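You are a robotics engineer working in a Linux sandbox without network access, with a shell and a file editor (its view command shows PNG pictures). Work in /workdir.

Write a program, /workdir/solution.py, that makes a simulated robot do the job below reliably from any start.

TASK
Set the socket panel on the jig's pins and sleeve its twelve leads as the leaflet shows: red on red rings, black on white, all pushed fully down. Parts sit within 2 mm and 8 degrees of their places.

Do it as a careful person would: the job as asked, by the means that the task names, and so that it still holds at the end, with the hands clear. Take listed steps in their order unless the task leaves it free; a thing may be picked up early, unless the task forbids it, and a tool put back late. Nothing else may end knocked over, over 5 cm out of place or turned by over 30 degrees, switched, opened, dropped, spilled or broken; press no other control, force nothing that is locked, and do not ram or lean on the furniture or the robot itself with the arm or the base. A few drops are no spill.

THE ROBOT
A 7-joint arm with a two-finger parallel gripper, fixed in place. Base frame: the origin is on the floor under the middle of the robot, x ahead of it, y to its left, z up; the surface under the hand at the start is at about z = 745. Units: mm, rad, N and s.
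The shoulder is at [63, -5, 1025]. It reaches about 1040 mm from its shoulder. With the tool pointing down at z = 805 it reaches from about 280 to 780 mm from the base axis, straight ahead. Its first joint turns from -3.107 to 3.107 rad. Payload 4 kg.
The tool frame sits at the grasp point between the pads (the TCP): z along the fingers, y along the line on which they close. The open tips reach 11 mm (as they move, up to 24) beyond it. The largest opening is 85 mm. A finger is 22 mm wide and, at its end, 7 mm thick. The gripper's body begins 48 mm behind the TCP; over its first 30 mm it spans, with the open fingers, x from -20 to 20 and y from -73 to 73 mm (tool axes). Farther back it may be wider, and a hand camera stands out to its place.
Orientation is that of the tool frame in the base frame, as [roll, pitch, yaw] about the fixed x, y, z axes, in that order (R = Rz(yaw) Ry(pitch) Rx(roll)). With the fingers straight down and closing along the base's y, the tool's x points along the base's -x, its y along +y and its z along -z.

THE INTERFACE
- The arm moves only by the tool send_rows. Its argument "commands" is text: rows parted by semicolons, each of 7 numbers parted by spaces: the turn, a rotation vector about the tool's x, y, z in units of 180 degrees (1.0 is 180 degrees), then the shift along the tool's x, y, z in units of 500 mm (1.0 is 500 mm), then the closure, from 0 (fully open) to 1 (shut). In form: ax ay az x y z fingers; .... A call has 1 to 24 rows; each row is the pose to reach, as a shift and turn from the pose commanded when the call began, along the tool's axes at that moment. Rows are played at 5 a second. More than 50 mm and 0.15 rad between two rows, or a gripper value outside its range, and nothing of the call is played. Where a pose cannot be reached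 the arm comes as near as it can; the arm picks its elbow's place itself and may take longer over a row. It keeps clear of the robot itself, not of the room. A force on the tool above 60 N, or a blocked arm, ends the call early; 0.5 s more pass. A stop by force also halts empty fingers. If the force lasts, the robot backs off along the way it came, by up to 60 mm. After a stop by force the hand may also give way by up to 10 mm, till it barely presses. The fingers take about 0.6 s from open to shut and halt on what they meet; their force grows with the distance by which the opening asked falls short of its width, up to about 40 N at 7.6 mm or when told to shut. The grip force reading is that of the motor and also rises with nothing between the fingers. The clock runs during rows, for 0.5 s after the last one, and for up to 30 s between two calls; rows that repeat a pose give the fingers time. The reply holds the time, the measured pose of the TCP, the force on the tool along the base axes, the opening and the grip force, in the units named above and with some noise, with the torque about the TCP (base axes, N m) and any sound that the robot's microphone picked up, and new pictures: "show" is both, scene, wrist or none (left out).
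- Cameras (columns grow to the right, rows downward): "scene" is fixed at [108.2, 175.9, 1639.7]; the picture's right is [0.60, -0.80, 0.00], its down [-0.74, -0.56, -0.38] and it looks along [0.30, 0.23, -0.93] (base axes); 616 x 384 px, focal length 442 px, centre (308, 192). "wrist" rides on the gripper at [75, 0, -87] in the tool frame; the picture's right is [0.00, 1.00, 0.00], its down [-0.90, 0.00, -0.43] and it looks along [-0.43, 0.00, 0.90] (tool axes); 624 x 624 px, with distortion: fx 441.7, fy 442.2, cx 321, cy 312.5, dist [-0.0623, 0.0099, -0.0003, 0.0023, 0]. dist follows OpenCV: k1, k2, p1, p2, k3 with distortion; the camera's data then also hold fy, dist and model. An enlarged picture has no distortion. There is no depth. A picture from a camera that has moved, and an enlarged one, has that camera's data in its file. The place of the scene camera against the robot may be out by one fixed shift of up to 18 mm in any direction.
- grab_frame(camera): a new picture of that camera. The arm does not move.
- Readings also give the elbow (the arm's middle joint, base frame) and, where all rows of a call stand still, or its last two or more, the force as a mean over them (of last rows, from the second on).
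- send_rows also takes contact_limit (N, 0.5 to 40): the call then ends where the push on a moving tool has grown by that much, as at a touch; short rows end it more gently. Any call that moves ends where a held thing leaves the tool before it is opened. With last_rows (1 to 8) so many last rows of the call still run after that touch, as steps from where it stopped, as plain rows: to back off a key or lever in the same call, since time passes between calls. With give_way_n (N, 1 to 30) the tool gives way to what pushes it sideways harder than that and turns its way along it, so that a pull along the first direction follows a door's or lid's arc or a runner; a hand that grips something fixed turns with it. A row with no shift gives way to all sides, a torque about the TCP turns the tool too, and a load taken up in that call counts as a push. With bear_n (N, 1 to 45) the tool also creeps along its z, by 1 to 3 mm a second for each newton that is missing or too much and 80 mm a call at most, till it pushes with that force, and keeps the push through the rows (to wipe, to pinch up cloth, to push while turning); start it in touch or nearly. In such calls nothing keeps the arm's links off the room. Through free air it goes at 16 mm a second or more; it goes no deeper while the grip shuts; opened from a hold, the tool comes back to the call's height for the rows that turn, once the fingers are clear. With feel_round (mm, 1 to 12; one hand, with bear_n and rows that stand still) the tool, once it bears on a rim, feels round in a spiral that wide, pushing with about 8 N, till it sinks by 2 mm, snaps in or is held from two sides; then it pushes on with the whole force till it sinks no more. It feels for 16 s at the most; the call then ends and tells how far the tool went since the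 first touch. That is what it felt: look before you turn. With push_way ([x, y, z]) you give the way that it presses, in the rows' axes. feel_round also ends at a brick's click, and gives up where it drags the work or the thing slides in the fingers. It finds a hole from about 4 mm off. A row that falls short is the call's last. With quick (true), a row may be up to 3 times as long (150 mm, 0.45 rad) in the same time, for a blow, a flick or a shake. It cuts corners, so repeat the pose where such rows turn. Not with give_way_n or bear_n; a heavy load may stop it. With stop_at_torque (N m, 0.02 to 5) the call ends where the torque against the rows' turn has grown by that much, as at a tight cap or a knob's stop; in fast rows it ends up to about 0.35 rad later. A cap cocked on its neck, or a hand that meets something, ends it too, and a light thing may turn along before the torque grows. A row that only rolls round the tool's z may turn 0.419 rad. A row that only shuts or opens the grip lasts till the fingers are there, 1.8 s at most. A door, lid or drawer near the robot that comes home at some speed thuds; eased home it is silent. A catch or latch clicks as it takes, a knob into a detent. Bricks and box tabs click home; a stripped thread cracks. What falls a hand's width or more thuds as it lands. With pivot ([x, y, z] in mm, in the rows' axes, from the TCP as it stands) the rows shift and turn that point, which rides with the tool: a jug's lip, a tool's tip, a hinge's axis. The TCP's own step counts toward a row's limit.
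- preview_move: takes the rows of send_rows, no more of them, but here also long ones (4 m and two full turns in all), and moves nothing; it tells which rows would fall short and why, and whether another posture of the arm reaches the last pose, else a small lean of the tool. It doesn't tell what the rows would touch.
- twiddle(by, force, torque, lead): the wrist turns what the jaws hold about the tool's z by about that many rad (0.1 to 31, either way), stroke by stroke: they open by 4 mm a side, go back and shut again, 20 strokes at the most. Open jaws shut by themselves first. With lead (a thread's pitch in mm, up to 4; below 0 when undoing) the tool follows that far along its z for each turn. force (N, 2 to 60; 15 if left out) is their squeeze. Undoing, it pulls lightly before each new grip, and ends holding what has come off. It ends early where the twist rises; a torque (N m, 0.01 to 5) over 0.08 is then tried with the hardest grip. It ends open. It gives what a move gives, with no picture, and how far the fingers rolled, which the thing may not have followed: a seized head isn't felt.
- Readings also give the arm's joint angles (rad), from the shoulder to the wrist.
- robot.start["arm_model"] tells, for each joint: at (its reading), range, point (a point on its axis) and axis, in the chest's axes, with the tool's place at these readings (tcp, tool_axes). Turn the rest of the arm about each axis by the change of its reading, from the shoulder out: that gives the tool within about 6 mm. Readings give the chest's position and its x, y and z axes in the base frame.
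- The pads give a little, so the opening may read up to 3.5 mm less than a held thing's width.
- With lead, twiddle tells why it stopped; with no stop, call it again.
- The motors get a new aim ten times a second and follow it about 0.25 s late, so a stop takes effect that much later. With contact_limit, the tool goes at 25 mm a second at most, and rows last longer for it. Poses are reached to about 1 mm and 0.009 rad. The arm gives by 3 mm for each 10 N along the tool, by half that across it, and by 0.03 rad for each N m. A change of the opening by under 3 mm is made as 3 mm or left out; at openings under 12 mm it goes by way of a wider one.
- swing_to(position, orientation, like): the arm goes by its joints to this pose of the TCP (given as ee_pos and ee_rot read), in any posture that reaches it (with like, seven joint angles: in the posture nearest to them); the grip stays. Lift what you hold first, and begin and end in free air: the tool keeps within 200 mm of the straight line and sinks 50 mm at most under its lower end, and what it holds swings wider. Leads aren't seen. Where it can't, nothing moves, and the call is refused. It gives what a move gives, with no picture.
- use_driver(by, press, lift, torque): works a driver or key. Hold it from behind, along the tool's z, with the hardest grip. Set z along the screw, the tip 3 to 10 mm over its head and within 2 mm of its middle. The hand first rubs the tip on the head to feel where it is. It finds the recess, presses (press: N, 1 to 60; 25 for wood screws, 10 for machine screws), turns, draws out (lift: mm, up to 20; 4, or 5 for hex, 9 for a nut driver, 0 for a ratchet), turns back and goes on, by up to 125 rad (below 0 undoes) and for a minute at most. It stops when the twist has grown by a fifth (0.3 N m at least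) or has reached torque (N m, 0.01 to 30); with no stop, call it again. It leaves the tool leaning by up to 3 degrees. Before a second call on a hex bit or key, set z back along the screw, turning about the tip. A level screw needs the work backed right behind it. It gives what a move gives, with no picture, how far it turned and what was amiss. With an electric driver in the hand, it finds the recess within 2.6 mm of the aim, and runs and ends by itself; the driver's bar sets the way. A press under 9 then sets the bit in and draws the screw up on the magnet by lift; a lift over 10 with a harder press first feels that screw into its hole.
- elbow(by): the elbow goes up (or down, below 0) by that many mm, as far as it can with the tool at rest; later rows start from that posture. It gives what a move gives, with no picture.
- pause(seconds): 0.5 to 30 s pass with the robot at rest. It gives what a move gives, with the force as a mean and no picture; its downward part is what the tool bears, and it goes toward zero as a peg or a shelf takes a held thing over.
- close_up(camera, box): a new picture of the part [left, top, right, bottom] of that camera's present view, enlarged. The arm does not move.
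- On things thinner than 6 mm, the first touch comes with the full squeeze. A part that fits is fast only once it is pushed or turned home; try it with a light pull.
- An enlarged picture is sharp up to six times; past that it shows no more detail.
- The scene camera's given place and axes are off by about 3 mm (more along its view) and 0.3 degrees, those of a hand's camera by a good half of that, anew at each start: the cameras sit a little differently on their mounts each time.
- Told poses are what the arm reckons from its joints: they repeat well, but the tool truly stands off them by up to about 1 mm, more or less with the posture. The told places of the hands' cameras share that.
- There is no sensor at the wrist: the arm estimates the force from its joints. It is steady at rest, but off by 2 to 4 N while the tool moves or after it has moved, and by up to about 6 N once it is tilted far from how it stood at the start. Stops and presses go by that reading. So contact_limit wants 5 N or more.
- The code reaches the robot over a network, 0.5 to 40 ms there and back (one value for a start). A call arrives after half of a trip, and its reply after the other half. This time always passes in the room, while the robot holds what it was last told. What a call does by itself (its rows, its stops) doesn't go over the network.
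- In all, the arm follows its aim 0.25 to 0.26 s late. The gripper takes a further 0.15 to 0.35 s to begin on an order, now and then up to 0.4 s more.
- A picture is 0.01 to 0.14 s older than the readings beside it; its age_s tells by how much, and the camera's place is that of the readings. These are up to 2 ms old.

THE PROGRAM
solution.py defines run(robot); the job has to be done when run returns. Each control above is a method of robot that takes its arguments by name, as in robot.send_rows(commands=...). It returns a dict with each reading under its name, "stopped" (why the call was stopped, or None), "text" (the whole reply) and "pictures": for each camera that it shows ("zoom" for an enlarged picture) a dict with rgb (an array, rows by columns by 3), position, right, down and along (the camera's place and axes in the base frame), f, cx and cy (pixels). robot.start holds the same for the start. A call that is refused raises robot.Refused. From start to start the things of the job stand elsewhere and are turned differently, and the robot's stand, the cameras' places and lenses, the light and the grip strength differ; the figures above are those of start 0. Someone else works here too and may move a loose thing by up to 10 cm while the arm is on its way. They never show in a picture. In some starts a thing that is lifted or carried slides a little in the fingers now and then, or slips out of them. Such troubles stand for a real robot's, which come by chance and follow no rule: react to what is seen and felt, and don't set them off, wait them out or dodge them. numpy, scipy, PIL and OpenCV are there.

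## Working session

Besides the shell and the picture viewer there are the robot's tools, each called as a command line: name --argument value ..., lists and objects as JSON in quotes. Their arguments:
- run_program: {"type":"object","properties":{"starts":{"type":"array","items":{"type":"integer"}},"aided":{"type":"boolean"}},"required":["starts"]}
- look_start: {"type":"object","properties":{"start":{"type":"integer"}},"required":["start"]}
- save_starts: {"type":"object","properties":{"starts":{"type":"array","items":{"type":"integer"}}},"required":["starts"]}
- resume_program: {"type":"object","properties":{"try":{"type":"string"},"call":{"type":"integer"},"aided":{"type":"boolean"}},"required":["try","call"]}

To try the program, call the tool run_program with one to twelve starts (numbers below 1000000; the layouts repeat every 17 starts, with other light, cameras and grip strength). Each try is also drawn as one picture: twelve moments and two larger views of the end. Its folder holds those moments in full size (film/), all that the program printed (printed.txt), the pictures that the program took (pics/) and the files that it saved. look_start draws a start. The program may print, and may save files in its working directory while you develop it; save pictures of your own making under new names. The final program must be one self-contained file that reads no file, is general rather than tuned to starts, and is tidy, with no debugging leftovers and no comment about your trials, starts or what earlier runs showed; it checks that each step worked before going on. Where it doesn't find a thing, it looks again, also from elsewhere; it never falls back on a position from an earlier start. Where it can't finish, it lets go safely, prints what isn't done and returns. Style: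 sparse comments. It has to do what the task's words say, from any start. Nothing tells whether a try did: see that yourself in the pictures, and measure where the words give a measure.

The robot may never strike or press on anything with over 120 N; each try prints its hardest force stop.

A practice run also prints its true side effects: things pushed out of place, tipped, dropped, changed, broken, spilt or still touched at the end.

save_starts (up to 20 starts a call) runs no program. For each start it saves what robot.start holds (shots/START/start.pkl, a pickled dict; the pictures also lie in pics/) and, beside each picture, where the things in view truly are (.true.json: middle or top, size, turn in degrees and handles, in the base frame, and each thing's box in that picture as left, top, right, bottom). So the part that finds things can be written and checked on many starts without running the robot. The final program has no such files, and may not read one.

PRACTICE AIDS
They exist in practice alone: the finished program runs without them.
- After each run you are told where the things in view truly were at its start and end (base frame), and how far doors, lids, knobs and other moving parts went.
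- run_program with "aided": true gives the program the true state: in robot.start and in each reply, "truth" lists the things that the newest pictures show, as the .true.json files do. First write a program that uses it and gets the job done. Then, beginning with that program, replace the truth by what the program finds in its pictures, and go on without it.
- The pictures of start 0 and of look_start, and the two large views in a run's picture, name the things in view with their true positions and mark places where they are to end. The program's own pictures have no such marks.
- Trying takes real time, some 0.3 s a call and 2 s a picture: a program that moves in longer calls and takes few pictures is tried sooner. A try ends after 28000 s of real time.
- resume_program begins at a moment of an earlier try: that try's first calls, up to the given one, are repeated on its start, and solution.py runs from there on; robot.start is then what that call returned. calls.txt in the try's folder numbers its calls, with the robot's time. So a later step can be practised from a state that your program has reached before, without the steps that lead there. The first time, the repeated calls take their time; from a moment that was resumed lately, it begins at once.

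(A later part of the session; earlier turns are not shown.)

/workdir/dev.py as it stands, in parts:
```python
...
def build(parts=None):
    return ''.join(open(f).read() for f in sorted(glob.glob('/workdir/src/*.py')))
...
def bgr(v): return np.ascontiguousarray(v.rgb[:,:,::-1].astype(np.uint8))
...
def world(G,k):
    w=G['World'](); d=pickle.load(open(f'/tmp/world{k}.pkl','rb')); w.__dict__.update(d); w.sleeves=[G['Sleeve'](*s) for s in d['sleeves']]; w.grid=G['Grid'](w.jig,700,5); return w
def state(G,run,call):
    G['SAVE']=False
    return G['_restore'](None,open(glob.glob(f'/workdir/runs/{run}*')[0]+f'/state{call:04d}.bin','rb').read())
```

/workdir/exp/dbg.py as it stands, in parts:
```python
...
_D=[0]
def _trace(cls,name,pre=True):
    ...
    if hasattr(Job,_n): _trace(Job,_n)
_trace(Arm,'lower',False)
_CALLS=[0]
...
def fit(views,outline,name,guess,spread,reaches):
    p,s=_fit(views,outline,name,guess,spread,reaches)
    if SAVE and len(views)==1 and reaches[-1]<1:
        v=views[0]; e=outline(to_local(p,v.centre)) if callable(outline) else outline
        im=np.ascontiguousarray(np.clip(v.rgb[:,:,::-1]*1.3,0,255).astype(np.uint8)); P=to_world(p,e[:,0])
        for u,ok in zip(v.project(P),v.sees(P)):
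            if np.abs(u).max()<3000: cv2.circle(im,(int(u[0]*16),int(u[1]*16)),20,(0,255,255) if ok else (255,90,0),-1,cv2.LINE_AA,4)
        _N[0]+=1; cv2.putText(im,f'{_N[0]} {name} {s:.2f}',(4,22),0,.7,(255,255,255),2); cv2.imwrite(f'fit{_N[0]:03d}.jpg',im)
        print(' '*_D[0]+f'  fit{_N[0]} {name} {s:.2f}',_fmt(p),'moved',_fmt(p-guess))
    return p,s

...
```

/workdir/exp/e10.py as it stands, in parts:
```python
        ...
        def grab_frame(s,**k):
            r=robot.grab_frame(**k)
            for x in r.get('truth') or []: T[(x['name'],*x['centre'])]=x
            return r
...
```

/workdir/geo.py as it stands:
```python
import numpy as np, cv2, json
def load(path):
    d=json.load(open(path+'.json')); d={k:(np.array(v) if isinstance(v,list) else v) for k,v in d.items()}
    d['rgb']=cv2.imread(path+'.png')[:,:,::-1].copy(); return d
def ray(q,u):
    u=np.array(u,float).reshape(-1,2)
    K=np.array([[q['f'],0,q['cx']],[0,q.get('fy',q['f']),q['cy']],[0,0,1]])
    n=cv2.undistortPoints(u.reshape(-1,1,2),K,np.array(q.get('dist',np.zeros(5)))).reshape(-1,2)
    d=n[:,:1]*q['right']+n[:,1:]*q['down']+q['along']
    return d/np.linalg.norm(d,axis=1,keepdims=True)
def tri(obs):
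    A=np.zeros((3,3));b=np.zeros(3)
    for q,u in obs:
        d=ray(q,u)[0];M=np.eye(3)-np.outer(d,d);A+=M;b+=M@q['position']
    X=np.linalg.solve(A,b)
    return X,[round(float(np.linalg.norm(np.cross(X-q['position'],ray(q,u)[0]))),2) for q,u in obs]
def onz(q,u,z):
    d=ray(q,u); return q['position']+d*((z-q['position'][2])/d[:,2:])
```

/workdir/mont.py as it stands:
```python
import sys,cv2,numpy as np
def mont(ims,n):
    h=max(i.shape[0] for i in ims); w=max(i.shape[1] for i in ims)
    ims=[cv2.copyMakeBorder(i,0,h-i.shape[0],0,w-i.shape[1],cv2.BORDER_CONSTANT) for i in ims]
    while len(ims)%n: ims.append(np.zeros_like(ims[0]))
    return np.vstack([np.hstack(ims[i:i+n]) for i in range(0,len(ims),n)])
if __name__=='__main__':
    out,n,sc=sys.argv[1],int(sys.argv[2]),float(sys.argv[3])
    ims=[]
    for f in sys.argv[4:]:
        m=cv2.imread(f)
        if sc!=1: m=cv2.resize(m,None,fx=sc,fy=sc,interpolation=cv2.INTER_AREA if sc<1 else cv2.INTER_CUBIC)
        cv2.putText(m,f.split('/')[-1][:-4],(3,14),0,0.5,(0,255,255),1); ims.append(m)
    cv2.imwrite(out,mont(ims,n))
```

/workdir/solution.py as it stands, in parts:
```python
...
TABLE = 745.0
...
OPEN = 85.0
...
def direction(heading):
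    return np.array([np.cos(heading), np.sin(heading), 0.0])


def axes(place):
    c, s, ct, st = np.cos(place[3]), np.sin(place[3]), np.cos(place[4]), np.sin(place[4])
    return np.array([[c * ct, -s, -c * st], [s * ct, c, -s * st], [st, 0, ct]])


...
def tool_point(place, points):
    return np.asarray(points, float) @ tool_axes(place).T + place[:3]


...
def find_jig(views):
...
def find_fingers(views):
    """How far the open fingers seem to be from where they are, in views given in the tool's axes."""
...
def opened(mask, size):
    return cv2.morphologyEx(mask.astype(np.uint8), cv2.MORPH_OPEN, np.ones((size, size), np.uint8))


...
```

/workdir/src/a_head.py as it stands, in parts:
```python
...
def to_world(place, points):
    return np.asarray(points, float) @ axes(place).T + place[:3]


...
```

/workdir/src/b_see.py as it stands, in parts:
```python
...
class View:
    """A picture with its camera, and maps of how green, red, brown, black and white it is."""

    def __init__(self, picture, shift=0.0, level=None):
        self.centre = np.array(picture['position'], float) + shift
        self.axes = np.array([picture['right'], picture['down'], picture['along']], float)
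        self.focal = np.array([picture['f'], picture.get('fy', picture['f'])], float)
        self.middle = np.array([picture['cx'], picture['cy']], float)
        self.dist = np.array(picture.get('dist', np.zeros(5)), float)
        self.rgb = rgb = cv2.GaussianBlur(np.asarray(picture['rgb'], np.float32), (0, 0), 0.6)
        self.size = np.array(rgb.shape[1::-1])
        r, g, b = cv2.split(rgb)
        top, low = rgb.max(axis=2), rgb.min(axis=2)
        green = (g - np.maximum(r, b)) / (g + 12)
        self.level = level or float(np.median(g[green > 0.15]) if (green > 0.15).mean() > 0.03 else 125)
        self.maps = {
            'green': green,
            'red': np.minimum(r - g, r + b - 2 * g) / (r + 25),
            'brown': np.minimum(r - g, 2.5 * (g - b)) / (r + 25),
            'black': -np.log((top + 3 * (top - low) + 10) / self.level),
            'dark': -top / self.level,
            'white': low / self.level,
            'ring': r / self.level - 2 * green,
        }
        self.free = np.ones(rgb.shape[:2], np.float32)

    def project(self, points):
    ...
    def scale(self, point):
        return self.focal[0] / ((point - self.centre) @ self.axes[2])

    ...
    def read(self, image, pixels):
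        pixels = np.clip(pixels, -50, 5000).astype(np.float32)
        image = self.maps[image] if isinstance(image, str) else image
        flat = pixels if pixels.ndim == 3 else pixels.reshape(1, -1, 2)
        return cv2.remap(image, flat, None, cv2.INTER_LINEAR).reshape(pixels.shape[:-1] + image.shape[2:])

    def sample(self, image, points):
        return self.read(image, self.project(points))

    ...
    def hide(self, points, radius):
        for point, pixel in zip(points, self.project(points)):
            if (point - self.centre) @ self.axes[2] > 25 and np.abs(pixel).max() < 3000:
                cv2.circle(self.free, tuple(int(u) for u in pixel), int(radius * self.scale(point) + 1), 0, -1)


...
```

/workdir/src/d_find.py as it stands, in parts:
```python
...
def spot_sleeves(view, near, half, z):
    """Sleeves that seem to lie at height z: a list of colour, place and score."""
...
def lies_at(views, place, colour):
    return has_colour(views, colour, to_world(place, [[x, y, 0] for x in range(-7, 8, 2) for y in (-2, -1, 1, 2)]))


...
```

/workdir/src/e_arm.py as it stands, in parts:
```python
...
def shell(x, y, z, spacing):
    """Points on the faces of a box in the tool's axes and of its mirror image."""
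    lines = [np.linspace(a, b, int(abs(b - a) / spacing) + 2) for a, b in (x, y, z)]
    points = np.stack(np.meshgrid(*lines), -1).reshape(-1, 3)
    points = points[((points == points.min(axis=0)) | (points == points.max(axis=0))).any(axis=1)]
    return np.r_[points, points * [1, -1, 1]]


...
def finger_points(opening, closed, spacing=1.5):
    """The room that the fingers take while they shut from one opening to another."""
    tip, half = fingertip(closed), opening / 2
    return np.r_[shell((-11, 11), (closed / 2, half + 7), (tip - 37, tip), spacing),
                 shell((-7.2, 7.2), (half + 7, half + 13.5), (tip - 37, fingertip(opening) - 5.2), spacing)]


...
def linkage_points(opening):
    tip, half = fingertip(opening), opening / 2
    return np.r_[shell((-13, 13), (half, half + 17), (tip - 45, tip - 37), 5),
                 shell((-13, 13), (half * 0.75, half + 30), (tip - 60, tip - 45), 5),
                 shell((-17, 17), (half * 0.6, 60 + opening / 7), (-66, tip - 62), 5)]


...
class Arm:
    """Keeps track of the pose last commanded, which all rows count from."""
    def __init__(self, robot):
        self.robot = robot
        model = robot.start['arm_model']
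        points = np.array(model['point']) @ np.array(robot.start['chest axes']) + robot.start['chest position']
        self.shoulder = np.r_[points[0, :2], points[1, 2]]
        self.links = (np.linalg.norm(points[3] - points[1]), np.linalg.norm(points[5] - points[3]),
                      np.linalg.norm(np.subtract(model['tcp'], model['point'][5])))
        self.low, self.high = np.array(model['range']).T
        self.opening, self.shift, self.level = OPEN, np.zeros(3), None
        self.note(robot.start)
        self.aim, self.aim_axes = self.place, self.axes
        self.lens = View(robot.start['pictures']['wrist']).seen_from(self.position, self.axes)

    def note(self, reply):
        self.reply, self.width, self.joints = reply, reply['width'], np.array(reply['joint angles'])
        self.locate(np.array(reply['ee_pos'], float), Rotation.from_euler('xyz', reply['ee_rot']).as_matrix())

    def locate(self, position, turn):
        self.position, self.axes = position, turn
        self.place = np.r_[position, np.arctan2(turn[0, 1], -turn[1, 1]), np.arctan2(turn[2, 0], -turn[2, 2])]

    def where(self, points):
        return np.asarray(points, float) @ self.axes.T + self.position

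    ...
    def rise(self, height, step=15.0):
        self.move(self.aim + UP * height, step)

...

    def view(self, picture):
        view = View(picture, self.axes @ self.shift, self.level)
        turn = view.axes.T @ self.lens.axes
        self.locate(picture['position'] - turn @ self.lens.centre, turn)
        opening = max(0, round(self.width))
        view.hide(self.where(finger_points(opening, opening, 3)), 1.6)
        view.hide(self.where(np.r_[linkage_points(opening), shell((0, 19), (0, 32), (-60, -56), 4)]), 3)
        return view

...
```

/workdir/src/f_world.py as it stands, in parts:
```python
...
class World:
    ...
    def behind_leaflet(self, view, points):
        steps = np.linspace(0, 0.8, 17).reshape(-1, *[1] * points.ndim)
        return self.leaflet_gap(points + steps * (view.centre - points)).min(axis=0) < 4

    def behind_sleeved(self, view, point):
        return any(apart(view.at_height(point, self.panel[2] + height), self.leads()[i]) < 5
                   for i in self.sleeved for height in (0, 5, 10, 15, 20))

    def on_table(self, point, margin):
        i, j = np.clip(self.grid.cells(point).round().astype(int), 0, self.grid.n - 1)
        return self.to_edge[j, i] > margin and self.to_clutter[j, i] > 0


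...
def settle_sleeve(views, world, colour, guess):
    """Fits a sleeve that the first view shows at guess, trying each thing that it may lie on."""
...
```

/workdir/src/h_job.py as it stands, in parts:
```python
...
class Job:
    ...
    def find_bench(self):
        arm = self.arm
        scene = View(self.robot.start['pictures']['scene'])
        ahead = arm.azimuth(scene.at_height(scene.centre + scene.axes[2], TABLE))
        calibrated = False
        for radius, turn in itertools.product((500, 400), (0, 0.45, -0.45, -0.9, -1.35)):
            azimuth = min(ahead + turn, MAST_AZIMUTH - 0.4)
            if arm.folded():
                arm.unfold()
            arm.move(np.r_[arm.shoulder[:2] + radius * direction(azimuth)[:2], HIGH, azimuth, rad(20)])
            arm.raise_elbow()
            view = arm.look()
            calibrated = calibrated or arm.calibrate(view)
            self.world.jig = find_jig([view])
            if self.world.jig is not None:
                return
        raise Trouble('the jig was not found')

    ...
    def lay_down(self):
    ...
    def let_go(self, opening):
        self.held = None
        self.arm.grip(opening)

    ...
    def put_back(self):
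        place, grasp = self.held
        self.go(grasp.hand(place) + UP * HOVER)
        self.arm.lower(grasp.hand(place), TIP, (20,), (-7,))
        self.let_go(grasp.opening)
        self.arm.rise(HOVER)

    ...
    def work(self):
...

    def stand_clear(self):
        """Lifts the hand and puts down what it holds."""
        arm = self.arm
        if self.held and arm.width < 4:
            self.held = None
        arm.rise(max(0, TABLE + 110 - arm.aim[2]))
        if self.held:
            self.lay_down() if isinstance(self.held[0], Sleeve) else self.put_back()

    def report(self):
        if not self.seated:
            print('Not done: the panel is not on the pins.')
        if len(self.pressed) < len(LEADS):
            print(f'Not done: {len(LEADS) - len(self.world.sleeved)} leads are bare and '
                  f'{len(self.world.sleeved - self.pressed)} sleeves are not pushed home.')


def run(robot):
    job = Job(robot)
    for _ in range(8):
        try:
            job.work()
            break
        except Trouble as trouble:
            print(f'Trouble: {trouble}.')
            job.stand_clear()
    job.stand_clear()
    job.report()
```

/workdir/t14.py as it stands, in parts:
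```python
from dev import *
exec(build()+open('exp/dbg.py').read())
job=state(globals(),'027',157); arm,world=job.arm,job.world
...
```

```bash
cd /workdir
python - <<'E'
def sub(f,a,b,n=1):
    s=open(f).read(); assert s.count(a)>=1,(f,a); open(f,'w').write(s.replace(a,b) if n==0 else s.replace(a,b,n))
sub('src/b_see.py',"def __init__(self, picture, shift=0.0, level=None):\n        self.centre = np.array(picture['position'], float) + shift","def __init__(self, picture, level=None):\n        self.centre = np.array(picture['position'], float)")
sub('src/e_arm.py',"self.opening, self.shift, self.level = OPEN, np.zeros(3), None","self.opening, self.level, self.calibrated = OPEN, None, False")
sub('src/e_arm.py','''        self.locate(np.array(reply['ee_pos'], float), Rotation.from_euler('xyz', reply['ee_rot']).as_matrix())

    def locate(self, position, turn):
        self.position, self.axes = position, turn
        self.place = np.r_[position, np.arctan2(turn[0, 1], -turn[1, 1]), np.arctan2(turn[2, 0], -turn[2, 2])]
''','''        self.position = np.array(reply['ee_pos'], float)
        self.axes = turn = Rotation.from_euler('xyz', reply['ee_rot']).as_matrix()
        self.place = np.r_[self.position, np.arctan2(turn[0, 1], -turn[1, 1]), np.arctan2(turn[2, 0], -turn[2, 2])]
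''')
s=open('src/e_arm.py').read()
a=s.index('    def view(self')
s=s[:a]+'''    def mounted(self, view):
        """Places a view by the tool's own reading, so that what is seen and where the hand goes agree."""
        view.centre, view.axes = self.where(self.lens.centre), self.lens.axes @ self.axes.T
        return view

    def view(self, picture):
        view = self.mounted(View(picture, self.level))
        opening = max(0, round(self.width))
        view.hide(self.where(finger_points(opening, opening, 3)), 1.6)
        view.hide(self.where(np.r_[linkage_points(opening), shell((0, 19), (0, 32), (-60, -56), 4)]), 3)
        return view

    def look(self):
        picture = self.robot.grab_frame(camera='wrist')['pictures']['wrist']
        if not self.calibrated and self.width > OPEN - 1:
            self.calibrate(View(picture))
        return self.view(picture)

    def zoom(self, point, across):
        """An enlarged picture that spans about so many mm round a point."""
        lens = self.mounted(copy.copy(self.lens))
        half = np.clip(across / 2 * lens.scale(point), 52, lens.size.min() / 2)
        middle = np.clip(lens.project(point), half, lens.size - half)
        frame = [int(v) for v in (*(middle - half), *(middle + half))]
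        return self.view(self.robot.close_up(camera='wrist', box=frame)['pictures']['zoom'])

    def calibrate(self, view):
        """Takes the light level from a view of the table, and the camera's true place from the open fingers in it."""
        view.centre, view.axes, self.level = self.lens.centre, self.lens.axes, view.level
        offset = find_fingers([view])
        if offset is not None:
            self.lens.centre, self.calibrated = self.lens.centre - offset, True
'''
open('src/e_arm.py','w').write(s)
sub('src/h_job.py',"        calibrated = False\n","")
sub('src/h_job.py','''            view = arm.look()
            calibrated = calibrated or arm.calibrate(view)
            self.world.jig = find_jig([view])
''','''            self.world.jig = find_jig([arm.look()])
''')
s=open('src/h_job.py').read()
a=s.index('    def stand_clear('); b=s.index('    def report(')
s=s[:a]+'''    def stand_clear(self):
        """Lifts the hand and puts down what it holds."""
        arm = self.arm
        if self.held and (arm.width < 4 or 'left the tool' in str(arm.reply['stopped'])):
            self.let_go(self.held[1].opening)
        arm.rise(max(0, TABLE + 110 - arm.aim[2]))
        if self.held:
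            self.lay_down() if isinstance(self.held[0], Sleeve) else self.put_back()

'''+s[b:]
s=s[:s.index('def run(')]+'''def run(robot):
    job = Job(robot)
    for _ in range(12):
        try:
            job.stand_clear()
            job.work()
            break
        except (Trouble, robot.Refused) as trouble:
            print(f'Trouble: {trouble}.')
    job.stand_clear()
    job.report()
'''
open('src/h_job.py','w').write(s)
sub('exp/dbg.py',"if SAVE and len(views)==1 and reaches[-1]<1:","if SAVE and len(views)==1 and reaches[-1]<1 and _D[0]>=0:")
sub('exp/dbg.py',"_trace(Arm,'lower',False)","""_lower=Arm.lower
def _l(self,goal,point,*a):
    r=_lower(self,goal,point,*a); e=self.where(point)-tool_point(goal,point)
    print(' '*_D[0]+f'lower -> h {r[0]:.2f} {r[1]} off {e@direction(goal[3]):.2f} {e@direction(goal[3]+np.pi/2):.2f} w {self.width}'); return r
Arm.lower=_l""")
E
cat src/*.py exp/dbg.py > solution.py; python -c "import ast;ast.parse(open('solution.py').read())"
```

```text
(no output)
```

run_program --starts '[16]'

```text
start 16: the program ran to its end; ended at 995 s after 641 calls; force stops 0; side effects: none; picture: runs/034_start16/film.png
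truly, at the start (base frame, mm): twelve-up socket panel middle [478.0, 184.0, 763.0], turned 123.0 degrees; long black sleeve middle [379.0, 575.0, 748.0], turned 67.0 degrees; long black sleeve middle [197.0, 407.0, 749.0], turned 156.0 degrees; long black sleeve middle [181.0, 481.0, 749.0], turned -132.0 degrees; long black sleeve middle [393.0, 386.0, 749.0], turned -72.0 degrees; long black sleeve middle [335.0, 709.0, 749.0], turned 148.0 degrees; long black sleeve middle [125.0, 685.0, 749.0], turned -140.0 degrees; long black sleeve middle [262.0, 499.0, 749.0], turned 30.0 degrees; long black sleeve middle [136.0, 596.0, 749.0], turned -93.0 degrees; long red sleeve middle [299.0, 390.0, 749.0], turned 111.0 degrees; long red sleeve middle [435.0, 611.0, 749.0], turned 13.0 degrees; long red sleeve middle [589.0, 196.0, 749.0], turned -169.0 degrees; long red sleeve middle [345.0, 376.0, 749.0], turned 19.0 degrees
truly, at the end (base frame, mm): twelve-up socket panel middle [390.0, 482.0, 779.0], turned -45.0 degrees; long black sleeve middle [445.0, 445.0, 783.0], turned 88.0 degrees; long black sleeve middle [371.0, 519.0, 783.0], turned -54.0 degrees; long black sleeve middle [427.0, 427.0, 783.0], turned -18.0 degrees; long black sleeve middle [390.0, 501.0, 783.0], turned -44.0 degrees; long black sleeve middle [427.0, 464.0, 783.0], turned -41.0 degrees; long black sleeve middle [371.0, 482.0, 783.0], turned -46.0 degrees; long black sleeve middle [390.0, 464.0, 783.0], turned 1.0 degrees; long red sleeve middle [353.0, 537.0, 783.0], turned -42.0 degrees; long red sleeve middle [408.0, 482.0, 783.0], turned -49.0 degrees; long red sleeve middle [353.0, 501.0, 783.0], turned -45.0 degrees; long red sleeve middle [408.0, 445.0, 783.0], turned -40.0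 degrees; leaflet middle [539.0, 705.0, 878.0], turned -44.0 degrees
30 a6.5 s0 o16.0 m4.5)
 [863s #536] sight black[330.7, 422.4, 748.5, 2.7]
    fit64 black 0.83 [329.52, 422.72, 748.5, 2.75, 0.0] moved [0.1, -0.06, 0.0, 0.0, 0.0]
   sight -> [329.52, 422.72, 748.5, 2.75, 0.0] w 15.5
 lower -> h -0.11 True off 0.35 -0.14 w 15.5
  take_sleeve -> True w 6.8
[876s #545] mount 11 black
 [880s #547] sight_held black
    fit65 black 1.00 [466.45, 404.0, 819.69, 2.35, 1.56] moved [-0.11, 0.12, 1.32, 0.0, -0.0]
   sight_held -> ([-3.75, 0.01, 28.23],1.05) w 6.8
   fit66 ring 0.99 [390.95, 483.08, 772.61, 5.5, 0.0] moved [-0.01, 0.01, -0.02, -0.0, 0.0]
 lower -> h -8.09 False off -0.58 0.24 w 6.8
[892s #557] press 0
   fit67 ring 1.00 [390.69, 483.36, 772.97, 5.5, 0.0] moved [-0.17, 0.05, 0.36, 0.0, 0.0]
 lower -> h 0.17 True off -0.13 -0.03 w 0.0
 [903s #564] push 794.07
   HEARD ['heard: snap'] snap
   push -> True w 0.0
[910s #569] press 2
   fit68 ring 1.00 [390.73, 482.93, 772.98, 5.5, 0.0] moved [-0.0, 0.0, 0.01, -0.0, 0.0]
 lower -> h 0.09 True off -0.66 0.19 w 0.0
 [916s #575] push 794.08
   HEARD ['heard: snap'] snap
   push -> True w 0.0
[921s #578] press 3
   fit69 ring 0.99 [389.99, 482.57, 773.14, 5.5, 0.0] moved [-0.05, -0.01, 0.16, 0.0, 0.0]
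 lower -> h 0.04 True off -0.45 -0.38 w 0.0
 [926s #584] push 794.24
   HEARD ['heard: snap'] snap
   push -> True w 0.0
[931s #587] press 5
   fit70 ring 1.00 [390.01, 482.38, 773.05, 5.5, 0.0] moved [0.03, 0.01, -0.09, 0.0, 0.0]
 lower -> h -0.13 True off -0.64 0.14 w 0.0
 [937s #593] push 794.15
   HEARD ['heard: snap'] snap
   push -> True w 0.0
[942s #597] press 7
   fit71 ring 0.99 [390.44, 482.54, 773.07, 5.5, 0.0] moved [-0.01, 0.0, 0.02, -0.0, 0.0]
 lower -> h 0.05 True off -0.47 0.22 w 0.0
 [948s #603] push 794.17
   HEARD ['heard: snap'] snap
   push -> True w 0.0
[957s #609] press 8
   fit72 ring 0.99 [390.17, 482.68, 773.0, 5.5, 0.0] moved [0.02, -0.0, -0.07, -0.0, 0.0]
 lower -> h 0.09 True off -0.09 -1.05 w 0.0
 [963s #615] push 794.10
   HEARD ['heard: snap'] snap
   push -> True w 0.0
[970s #620] press 10
   fit73 ring 0.99 [390.06, 482.45, 773.15, 5.5, 0.0] moved [-0.04, 0.0, 0.16, 0.0, 0.0]
 lower -> h 0.11 True off -0.66 -0.04 w 0.0
 [976s #626] push 794.25
   HEARD ['heard: snap'] snap
   push -> True w 0.0
[982s #630] press 11
   fit74 ring 1.00 [390.19, 482.41, 773.1, 5.5, 0.0] moved [0.01, -0.0, -0.06, 0.0, 0.0]
 lower -> h 0.02 True off -0.39 -0.23 w 0.0
 [987s #636] push 794.20
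   HEARD ['heard: snap'] snap
   push -> True w 0.0
[993s #640] stand_clear
```

```bash
cd /workdir && git init -q 2>/dev/null; mkdir -p keep && cat src/*.py > keep/v1.py; grep -v "fit[0-9]\|sight \|sight ->\|HEARD\|push" runs/034*/printed.txt | cut -c1-150 | head -150
```

```text
[0s #0] stand_clear
[5s #3] survey
[14s #9] inspect [392.08, 482.31, 770.0, 5.5, 0.0]
   q [1.17, 0.56, 0.29, 1.89, -0.51, 0.32, 0.47] planned [0.47, 0.66, -0.75, 1.88, 1.07, 0.51, -0.94]
[36s #15] take_panel G(turn0 t0 a0 s0 o64 m5.0)
 lower -> h 0.20 False off -0.16 0.13 w 63.9
  take_panel -> True w 49.9
[55s #25] set_panel G(turn0 t0 a0 s0 o64 m5.0) [390.4, 482.57, 773.31, 5.5, 0.0]
   STOP send_rows stopped in row 14: the held thing left the tool; the commanded pose is now the measured one
Trouble: the arm was stopped: stopped in row 14: the held thing left the tool; the commanded pose is now the measured one.
[58s #27] stand_clear
[60s #29] survey
[70s #39] inspect [391.82, 482.47, 770.0, 5.5, 0.0]
   q [1.1, 0.55, 0.2, 1.88, -0.39, 0.3, 0.36] planned [0.47, 0.66, -0.75, 1.88, 1.07, 0.51, -0.94]
[88s #45] take_panel G(turn0 t0 a0 s0 o64 m3.2)
 lower -> h -0.50 False off -0.32 0.20 w 64.5
  take_panel -> True w 49.9
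[103s #54] set_panel G(turn0 t0 a0 s0 o64 m3.2) [390.5, 482.57, 773.19, 5.5, 0.0]
 lower -> h 1.75 True off 0.27 0.08 w 49.9
  set_panel -> True w 64.5
[119s #66] read_rings
  read_rings -> list12 w 85.2
[127s #73] take_sleeve red[590.4, 195.4, 748.5, 1.8] G(turn0 t-30 a6.5 s0 o16.0 m4.5)
 lower -> h -0.04 True off 0.44 -0.29 w 15.5
  take_sleeve -> True w 7.1
[146s #85] mount 1 red
 [152s #88] sight_held red
   sight_held -> ([-3.73, 0.09, 28.24],1.05) w 7.1
 lower -> h -7.90 False off -0.33 0.46 w 7.1
[164s #98] take_sleeve red[346.3, 376.0, 748.5, 1.9] G(turn0 t-30 a6.5 s0 o16.0 m4.5)
 lower -> h -0.16 True off -0.14 -0.10 w 16.1
  take_sleeve -> True w 7.1
[182s #110] mount 4 red
 [186s #112] sight_held red
   sight_held -> ([-4.23, 0.01, 28.39],1.05) w 7.1
 lower -> h -7.28 False off -0.18 -0.46 w 7.1
[198s #122] take_sleeve red[300.2, 390.2, 748.5, 0.4] G(turn0 t-30 a6.5 s0 o16.0 m4.5)
 lower -> h -0.18 True off 0.47 -0.63 w 16.1
  take_sleeve -> True w 7.1
[220s #135] mount 6 red
 [228s #138] sight_held red
   sight_held -> ([-4.62, 0.05, 28.47],1.06) w 7.1
 lower -> h -8.58 False off -0.01 0.32 w 7.1
[240s #148] take_sleeve red[437.0, 611.9, 748.5, 1.8] G(turn180 t-30 a6.5 s0 o16.0 m4.5)
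 lower -> h -0.02 True off 0.27 -0.03 w 16.1
  take_sleeve -> True w 7.1
[266s #162] mount 9 red
 [277s #166] sight_held red
   sight_held -> ([-3.62, 0.02, 28.17],1.05) w 7.1
 lower -> h -7.81 False off -0.42 -0.01 w 7.1
[289s #176] press 1
 lower -> h 0.10 True off -0.50 -0.09 w 0.0
[306s #187] press 4
 lower -> h 0.29 True off -0.28 -0.60 w 0.0
[319s #198] press 6
 lower -> h 0.10 True off -0.78 -0.31 w 0.0
[332s #208] press 9
 lower -> h 0.19 True off -0.25 -0.05 w 0.0
[344s #218] take_sleeve black[263.2, 499.3, 748.5, 2.1] G(turn0 t-30 a6.5 s0 o16.0 m4.5)
 lower -> h -0.18 True off 0.09 -0.42 w 16.1
  take_sleeve -> True w 7.1
[362s #230] mount 0 black
 [366s #232] sight_held black
   sight_held -> ([-3.74, 0.04, 28.1],1.06) w 7.1
 lower -> h -5.07 False off -0.11 0.05 w 7.1
[378s #242] take_sleeve black[125.9, 685.5, 748.5, 2.3] G(turn180 t-30 a6.5 s0 o16.0 m4.5)
 lower -> h -0.03 True off -0.28 0.16 w 16.1
  take_sleeve -> True w 7.1
[402s #255] mount 2 black
 [412s #258] sight_held black
   sight_held -> ([-4.24, 0.01, 28.34],1.06) w 7.1
 lower -> h -8.16 False off -0.25 0.75 w 7.1
[424s #268] take_sleeve black[336.0, 709.4, 748.5, 1.0] G(turn180 t-30 a6.5 s0 o16.0 m4.5)
 lower -> h 0.12 False off -0.47 -0.11 w 16.1
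 [443s #279] inspect [336.04, 709.44, 748.5, 1.04, 0.0]
  take_sleeve -> False w 85.2
[454s #284] take_sleeve black[137.6, 596.1, 748.5, -0.1] G(turn0 t-30 a6.5 s0 o16.0 m4.5)
 lower -> h -0.36 True off -0.15 -0.32 w 16.4
  take_sleeve -> True w 7.1
[475s #296] mount 3 black
 [483s #299] sight_held black
   sight_held -> ([-4.16, -0.01, 28.39],1.05) w 7.1
 lower -> h -6.51 False off 0.40 -0.52 w 7.1
[495s #309] take_sleeve black[182.0, 481.5, 748.5, 2.4] G(turn0 t-30 a6.5 s0 o16.0 m4.5)
 lower -> h -0.03 True off 0.74 0.12 w 16.1
  take_sleeve -> True w 7.1
[513s #321] mount 5 black
 [517s #323] sight_held black
   sight_held -> ([-4.26, 0.01, 28.4],1.05) w 7.1
 lower -> h -8.16 False off -0.46 0.14 w 7.1
[528s #333] take_sleeve black[198.0, 408.0, 748.5, 1.1] G(turn0 t-30 a6.5 s0 o16.0 m4.5)
 lower -> h -0.32 True off 0.57 0.03 w 16.1
  take_sleeve -> True w 7.1
[550s #346] mount 7 black
 [556s #349] sight_held black
   sight_held -> ([-3.03, 0.08, 28.15],1.03) w 7.1
 lower -> h -7.83 False off -0.68 -0.18 w 7.1
[568s #359] take_sleeve black[393.8, 385.6, 748.5, 0.3] G(turn0 t-30 a6.5 s0 o16.0 m4.5)
 lower -> h -0.18 True off -0.12 0.33 w 16.1
  take_sleeve -> True w 7.1
[591s #372] mount 8 black
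 [599s #375] sight_held black
   sight_held -> ([-4.24, -0.04, 28.46],1.05) w 7.1
 lower -> h -6.91 False off -0.41 0.25 w 7.1
[611s #385] inspect [379.19, 574.89, 748.5, 2.74, 0.0]
[622s #390] take_sleeve black[335.5, 709.3, 748.5, 1.0] G(turn180 t-30 a6.5 s0 o16.0 m4.5)
 lower -> h -0.13 True off -0.01 -0.47 w 16.1
  take_sleeve -> True w 7.1
[648s #403] mount 10 black
 [656s #406] sight_held black
   sight_held -> ([-4.34, 0.06, 28.4],1.06) w 7.1
 lower -> h -8.54 False off -0.04 0.38 w 7.1
[668s #416] take_sleeve black[302.5, 607.3, 758.5, 2.3] G(turn180 t-30 a6.5 s0 o16.0 m4.5)
 [680s #421] inspect [302.52, 607.33, 758.5, 2.35, 0.0]
  take_sleeve -> False w 85.2
[688s #426] inspect [379.52, 574.94, 748.5, 2.74, 0.0]
[691s #429] search black
 [691s #429] survey
[700s #438] inspect [380.45, 575.26, 748.5, 2.74, 0.0]
[710s #441] search black
 [710s #441] survey
[720s #450] inspect [380.69, 575.13, 748.5, 2.71, 0.0]
[729s #453] search black
 [729s #453] survey
[738s #462] inspect [380.0, 575.4, 748.5, 2.73, 0.0]
[748s #465] take_sleeve black[302.2, 606.9, 758.5, 2.3] G(turn180 t-30 a6.5 s0 o16.0 m4.5)
 [758s #470] inspect [302.22, 606.92, 758.5, 2.34, 0.0]
  take_sleeve -> False w 85.2
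[766s #475] inspect [379.12, 575.17, 748.5, 2.73, 0.0]
[769s #478] search black
 [769s #478] survey
[778s #487] inspect [380.16, 574.98, 748.5, 2.73, 0.0]
[788s #490] search black
 [788s #490] survey
[798s #499] inspect [379.82, 575.21, 748.5, 2.73, 0.0]
[808s #502] search black
 [808s #502] survey
[818s #511] inspect [379.99, 575.23, 748.5, 2.72, 0.0]
[828s #514] take_sleeve black[379.0, 575.1, 748.5, 2.7] G(turn270 t0 a7 s0 o29.0 m4.4)
 lower -> h -0.76 True off 0.10 0.00 w 28.8
  take_sleeve -> True w 20.1
[846s #526] lay_down
 lower -> h 0.24 True off -0.12 0.39 w 20.1
[857s #533] take_sleeve black[330.7, 422.4, 748.5, 2.7] G(turn0 t-30 a6.5 s0 o16.0 m4.5)
 lower -> h -0.11 True off 0.35 -0.14 w 15.5
  take_sleeve -> True w 6.8
[876s #545] mount 11 black
 [880s #547] sight_held black
   sight_held -> ([-3.75, 0.01, 28.23],1.05) w 6.8
 lower -> h -8.09 False off -0.58 0.24 w 6.8
```

View /workdir/runs/034_start16/film.png

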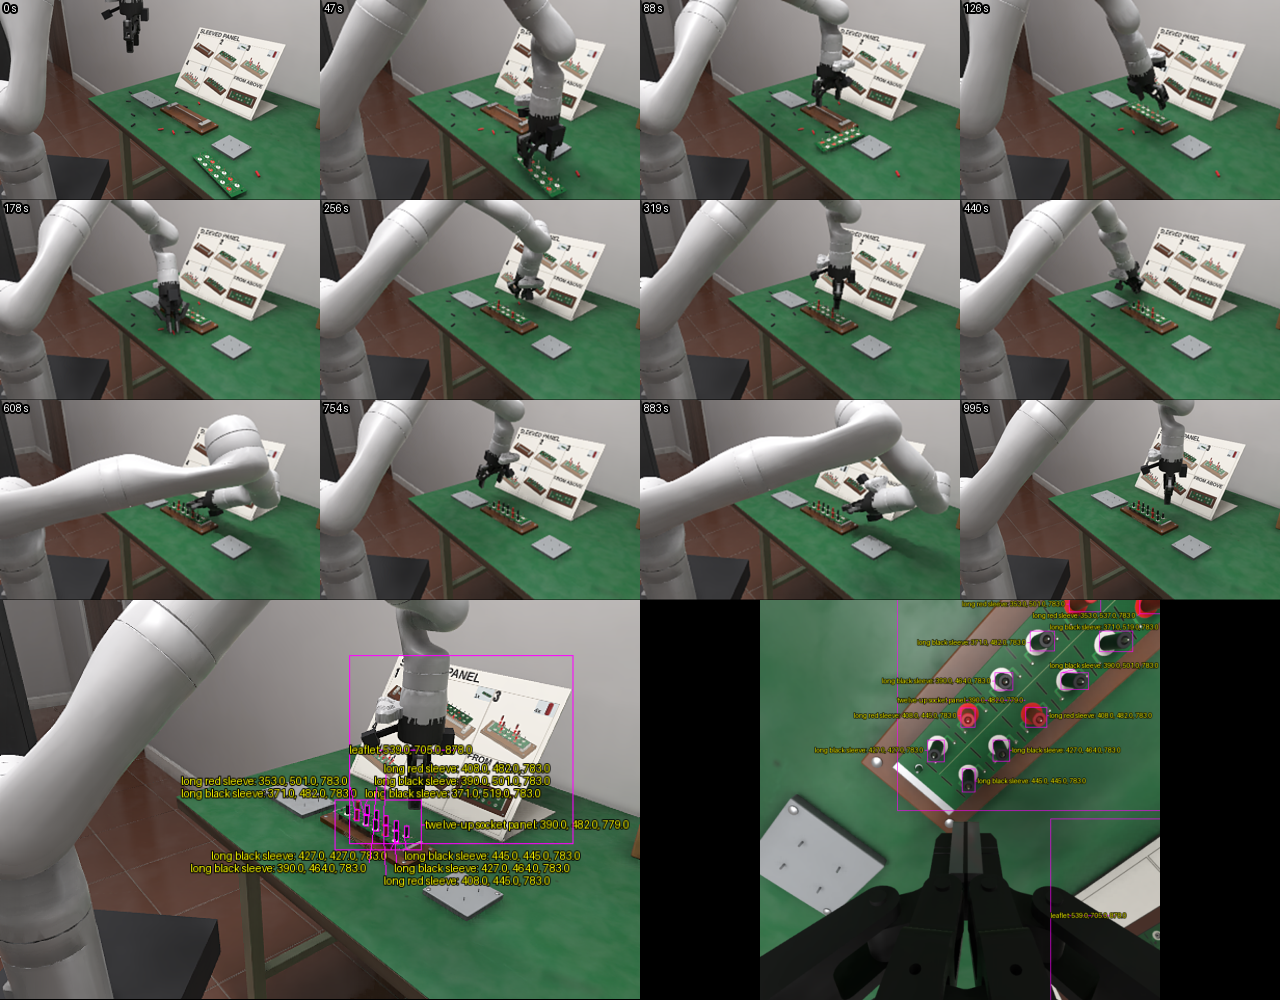

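```bash
cd /workdir && cat > /tmp/q.py <<'E'
from dev import *
exec(build()+open('exp/dbg.py').read())
j=state(globals(),'034',385); a=j.arm; w=j.world
fs=sorted(glob.glob('runs/034*/pics/*_wrist.png')); print([os.path.basename(f)[:4] for f in fs])
for f in fs:
    p=load(f[:-4]); v=View(p); u=v.project(np.array([379.2,574.9,748.5]))
    if abs(u-[321,312]).max()<60 and v.centre[2]<1060: print(f,np.round(v.centre),np.round(u))
E
python /tmp/q.py
```

```text
['000_', '004_', '006_', '009_', '011_', '015_', '019_', '025_', '042_', '045_', '049_', '053_', '057_', '061_', '072_', '079_', '082_', '087_', '091_', '324_', '436_', '474_', '477_', '480_', '483_', '486_', '489_', '493_', '496_', '499_', '502_', '505_', '508_', '511_', '514_', '525_', '528_', '531_', '534_', '537_', '540_', '543_', '547_', '550_', '553_', '556_', '559_', '562_', '565_']
runs/034_start16/pics/436_wrist.png [381. 575. 978.] [317. 311.]
runs/034_start16/pics/477_wrist.png [380. 574. 978.] [318. 311.]
runs/034_start16/pics/489_wrist.png [381. 575. 979.] [315. 312.]
runs/034_start16/pics/502_wrist.png [382. 575. 978.] [316. 311.]
runs/034_start16/pics/514_wrist.png [381. 575. 979.] [317. 312.]
runs/034_start16/pics/528_wrist.png [381. 576. 978.] [319. 311.]
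runs/034_start16/pics/540_wrist.png [381. 576. 978.] [316. 312.]
runs/034_start16/pics/553_wrist.png [381. 576. 979.] [318. 312.]
runs/034_start16/pics/565_wrist.png [381. 576. 979.] [319. 314.]
```

```bash
cd /workdir && cat > /tmp/q.py <<'E'
from dev import *
exec(build()+open('exp/dbg.py').read())
j=state(globals(),'034',385); a=j.arm; w=j.world
for n in (436,565):
    p=load(f'runs/034_start16/pics/{n}_wrist'); v=View(p,a.level)
    for c,g,s in spot_sleeves(v,np.array([379.,575]),30,748.5):
        pl,sh=settle_sleeve([v],w,c,g); print(n,c,np.round(g,1),round(s,2),lies_at([v],g,c),pl,sh, w.on_table(g,0), w.behind_leaflet(v,g[:3]), w.behind_sleeved(v,g[:3]))
    ins=to_world(np.array([379.2,574.9,748.5,2.74,0]),[[x, y, 0] for x in range(-7, 8, 2) for y in (-2, -1, 1, 2)])
    print([np.median(v.sample(k,ins)) for k in ('red','green','brown','black')],a.level, np.median(v.sample(v.rgb,ins),axis=0))
    cv2.imwrite(f'/tmp/o{n}.png',cv2.resize(bgr(v)[230:400,230:400],None,fx=3.67,fy=3.67))
cv2.imwrite('/tmp/o1.png',bgr(v))
os.system('python mont.py v/a.png 3 0.8 /tmp/o1.png /tmp/o436.png /tmp/o565.png')
E
python /tmp/q.py
```

```text
436 black [388.  551.  748.5   2.6   0. ] 0.4 False [386.19 551.71 748.5    2.65   0.  ] 0.20408163265306123 True False False
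436 black [362.5 549.5 748.5   2.6   0. ] 0.38 False [362.14 551.3  760.5    2.36   0.  ] 0.5208333333333334 True False False
436 black [389.5 545.  748.5   1.6   0. ] 0.36 False [392.58 543.05 760.5    2.34   0.  ] 0.21428571428571427 True False False
436 black [356.5 584.  748.5   2.1   0. ] 0.33 False [355.99 585.62 748.5    2.37   0.  ] 0.3163265306122449 True False False
436 black [383.5 557.  748.5   2.6   0. ] 0.33 False [385.67 555.98 748.5    2.36   0.  ] 0.30612244897959184 True False False
436 black [353.5 558.5 748.5   2.1   0. ] 0.33 False [350.76 562.03 760.5    2.36   0.  ] 0.5510204081632653 True False False
436 black [352.  587.  748.5   2.9   0. ] 0.32 False [354.84 583.9  748.5    2.72   0.  ] 0.19387755102040816 True False False
[np.float32(-0.118081406), np.float32(0.047516868), np.float32(-0.079259686), np.float32(0.7123494)] 128.74261474609375 [30.56 37.7  33.51]
565 black [361.  548.  748.5   1.8   0. ] 0.5 False [362.99 548.64 776.3    1.83   0.  ] 0.336734693877551 True False False
565 black [353.5 557.  748.5   2.6   0. ] 0.45 False [356.74 556.39 760.5    2.38   0.  ] 0.5 True False False
565 black [389.5 548.  748.5   1.8   0. ] 0.43 False [390.03 551.6  748.5    2.36   0.  ] 0.3163265306122449 True False False
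565 black [355.  584.  748.5   2.1   0. ] 0.42 False [356.42 585.46 748.5    2.36   0.  ] 0.3673469387755102 True False False
565 black [386.5 552.5 748.5   2.6   0. ] 0.4 False [387.14 551.4  748.5    2.68   0.  ] 0.14285714285714285 True False False
565 black [349.  558.5 748.5   0.    0. ] 0.38 True [353.86 561.64 776.3   -0.57   0.  ] 0.22857142857142854 True False False
565 black [359.5 552.5 748.5   2.1   0. ] 0.35 False [356.82 556.34 760.5    2.37   0.  ] 0.4895833333333333 True False False
565 black [382.  558.5 748.5   2.6   0. ] 0.35 False [383.21 558.38 748.5    2.36   0.  ] 0.29591836734693877 True False False
565 black [349.  585.5 748.5   0.    0. ] 0.35 False [348.67 583.58 760.5   -0.     0.  ] 0.3673469387755102 True False False
565 black [359.5 581.  748.5   2.1   0. ] 0.33 False [361.4  580.45 748.5    2.36   0.  ] 0.336734693877551 True False False
565 black [385.  573.5 748.5   2.9   0. ] 0.31 True [384.91 574.92 748.5    2.75   0.  ] 0.4895833333333333 True False False
[np.float32(-0.14602542), np.float32(0.061120965), np.float32(-0.108187005), np.float32(0.51656204)] 128.74261474609375 [37.37 44.26 40.17]
```

View /workdir/v/a.png

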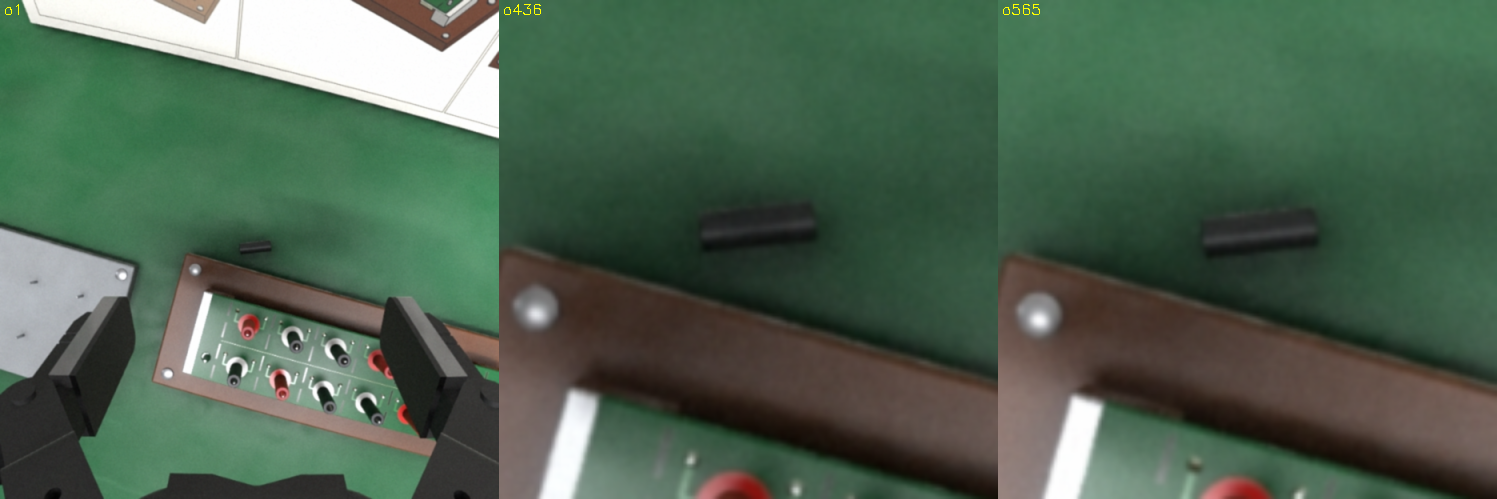

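```bash
cd /workdir && cat t7.py; python - <<'E'
import pickle
D=pickle.load(open('runs/022_start34/log.pkl','rb')); print(D.keys(),[(e['tag'],list(e.keys())) for e in D['log']][:3],[e['tag'] for e in D['log']])
E
```

```text
from dev import *
exec(build())
W={}
for k,f in data().items():
    if len(sys.argv)>1 and str(k) not in sys.argv[1:]: continue
    D=pickle.load(open(f,'rb')); V=views(globals(),D,'survey'); t0=time.time()
    w=World(); w.jig=fit(V,JIG_OUTLINE,'white',D['jig'],[5,5,0,.05,0],(3,1.5,1))[0]; w.jig[2]=JIG_TOP
    c=f'/tmp/w{k}.pkl'
    if os.path.exists(c): w.panel,w.leaflet,w.plates=pickle.load(open(c,'rb'))
    else:
        w.panel=find_panel(V,w.jig,420,TABLE+PANEL_HEIGHT); w.panel[2]=TABLE+PANEL_HEIGHT; w.leaflet=find_leaflet(V); w.plates=find_plates(V,w.jig); pickle.dump((w.panel,w.leaflet,w.plates),open(c,'wb'))
    t0=time.time(); w.map_clutter(V); t1=time.time(); w.sleeves=find_sleeves(V,w); t2=time.time()
    T=[t for t in D['truth'] if 'sleeve' in t['name']]; used=set(); errs=[]; out=[]
    for s in w.sleeves:
        d=[apart(s.place,t['centre']) for t in T]; i=int(np.argmin(d))
        if d[i]<6 and s.colour in T[i]['name'] and i not in used:
            used.add(i); errs.append((d[i],abs(s.place[2]-T[i]['centre'][2]),*s.score))
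            if d[i]>2.5 or errs[-1][1]>2: out.append(('off',s.colour,np.round(s.place[:3]-T[i]['centre'],1).tolist(),s.score))
        else: out.append(('false',s.colour,np.round(to_local(w.jig,s.place[:3])).tolist(),s.score))
    for i,t in enumerate(T):
        if i not in used: out.append(('MISS',t['name'][5:10],np.round(to_local(w.jig,t['centre'])).tolist()))
    e=np.array(errs); print(k,len(used),'/',len(T),'max',e[:,0].max().round(1),'min score',e[:,2:].min(0),f'{t1-t0:.1f}s {t2-t1:.1f}s',str(out).replace('np.float64',''))
    pickle.dump(dict(jig=w.jig,panel=w.panel,leaflet=w.leaflet,plates=w.plates,sleeves=[(s.colour,s.place) for s in w.sleeves],to_clutter=w.to_clutter,to_edge=w.to_edge),open(f'/tmp/world{k}.pkl','wb'))
dict_keys(['truth', 'log', 'jig', 'shift']) [('sweep', ['pic', 'position', 'axes', 'width', 'tag']), ('sweep', ['pic', 'position', 'axes', 'width', 'tag']), ('sweep', ['pic', 'position', 'axes', 'width', 'tag'])] ['sweep', 'sweep', 'sweep', 'sweep', 'survey', 'survey', 'survey', 'jig', 'jig', 'jig', 'jig', 'jig', 'jig', 'jig', 'jig', 'jig']
```

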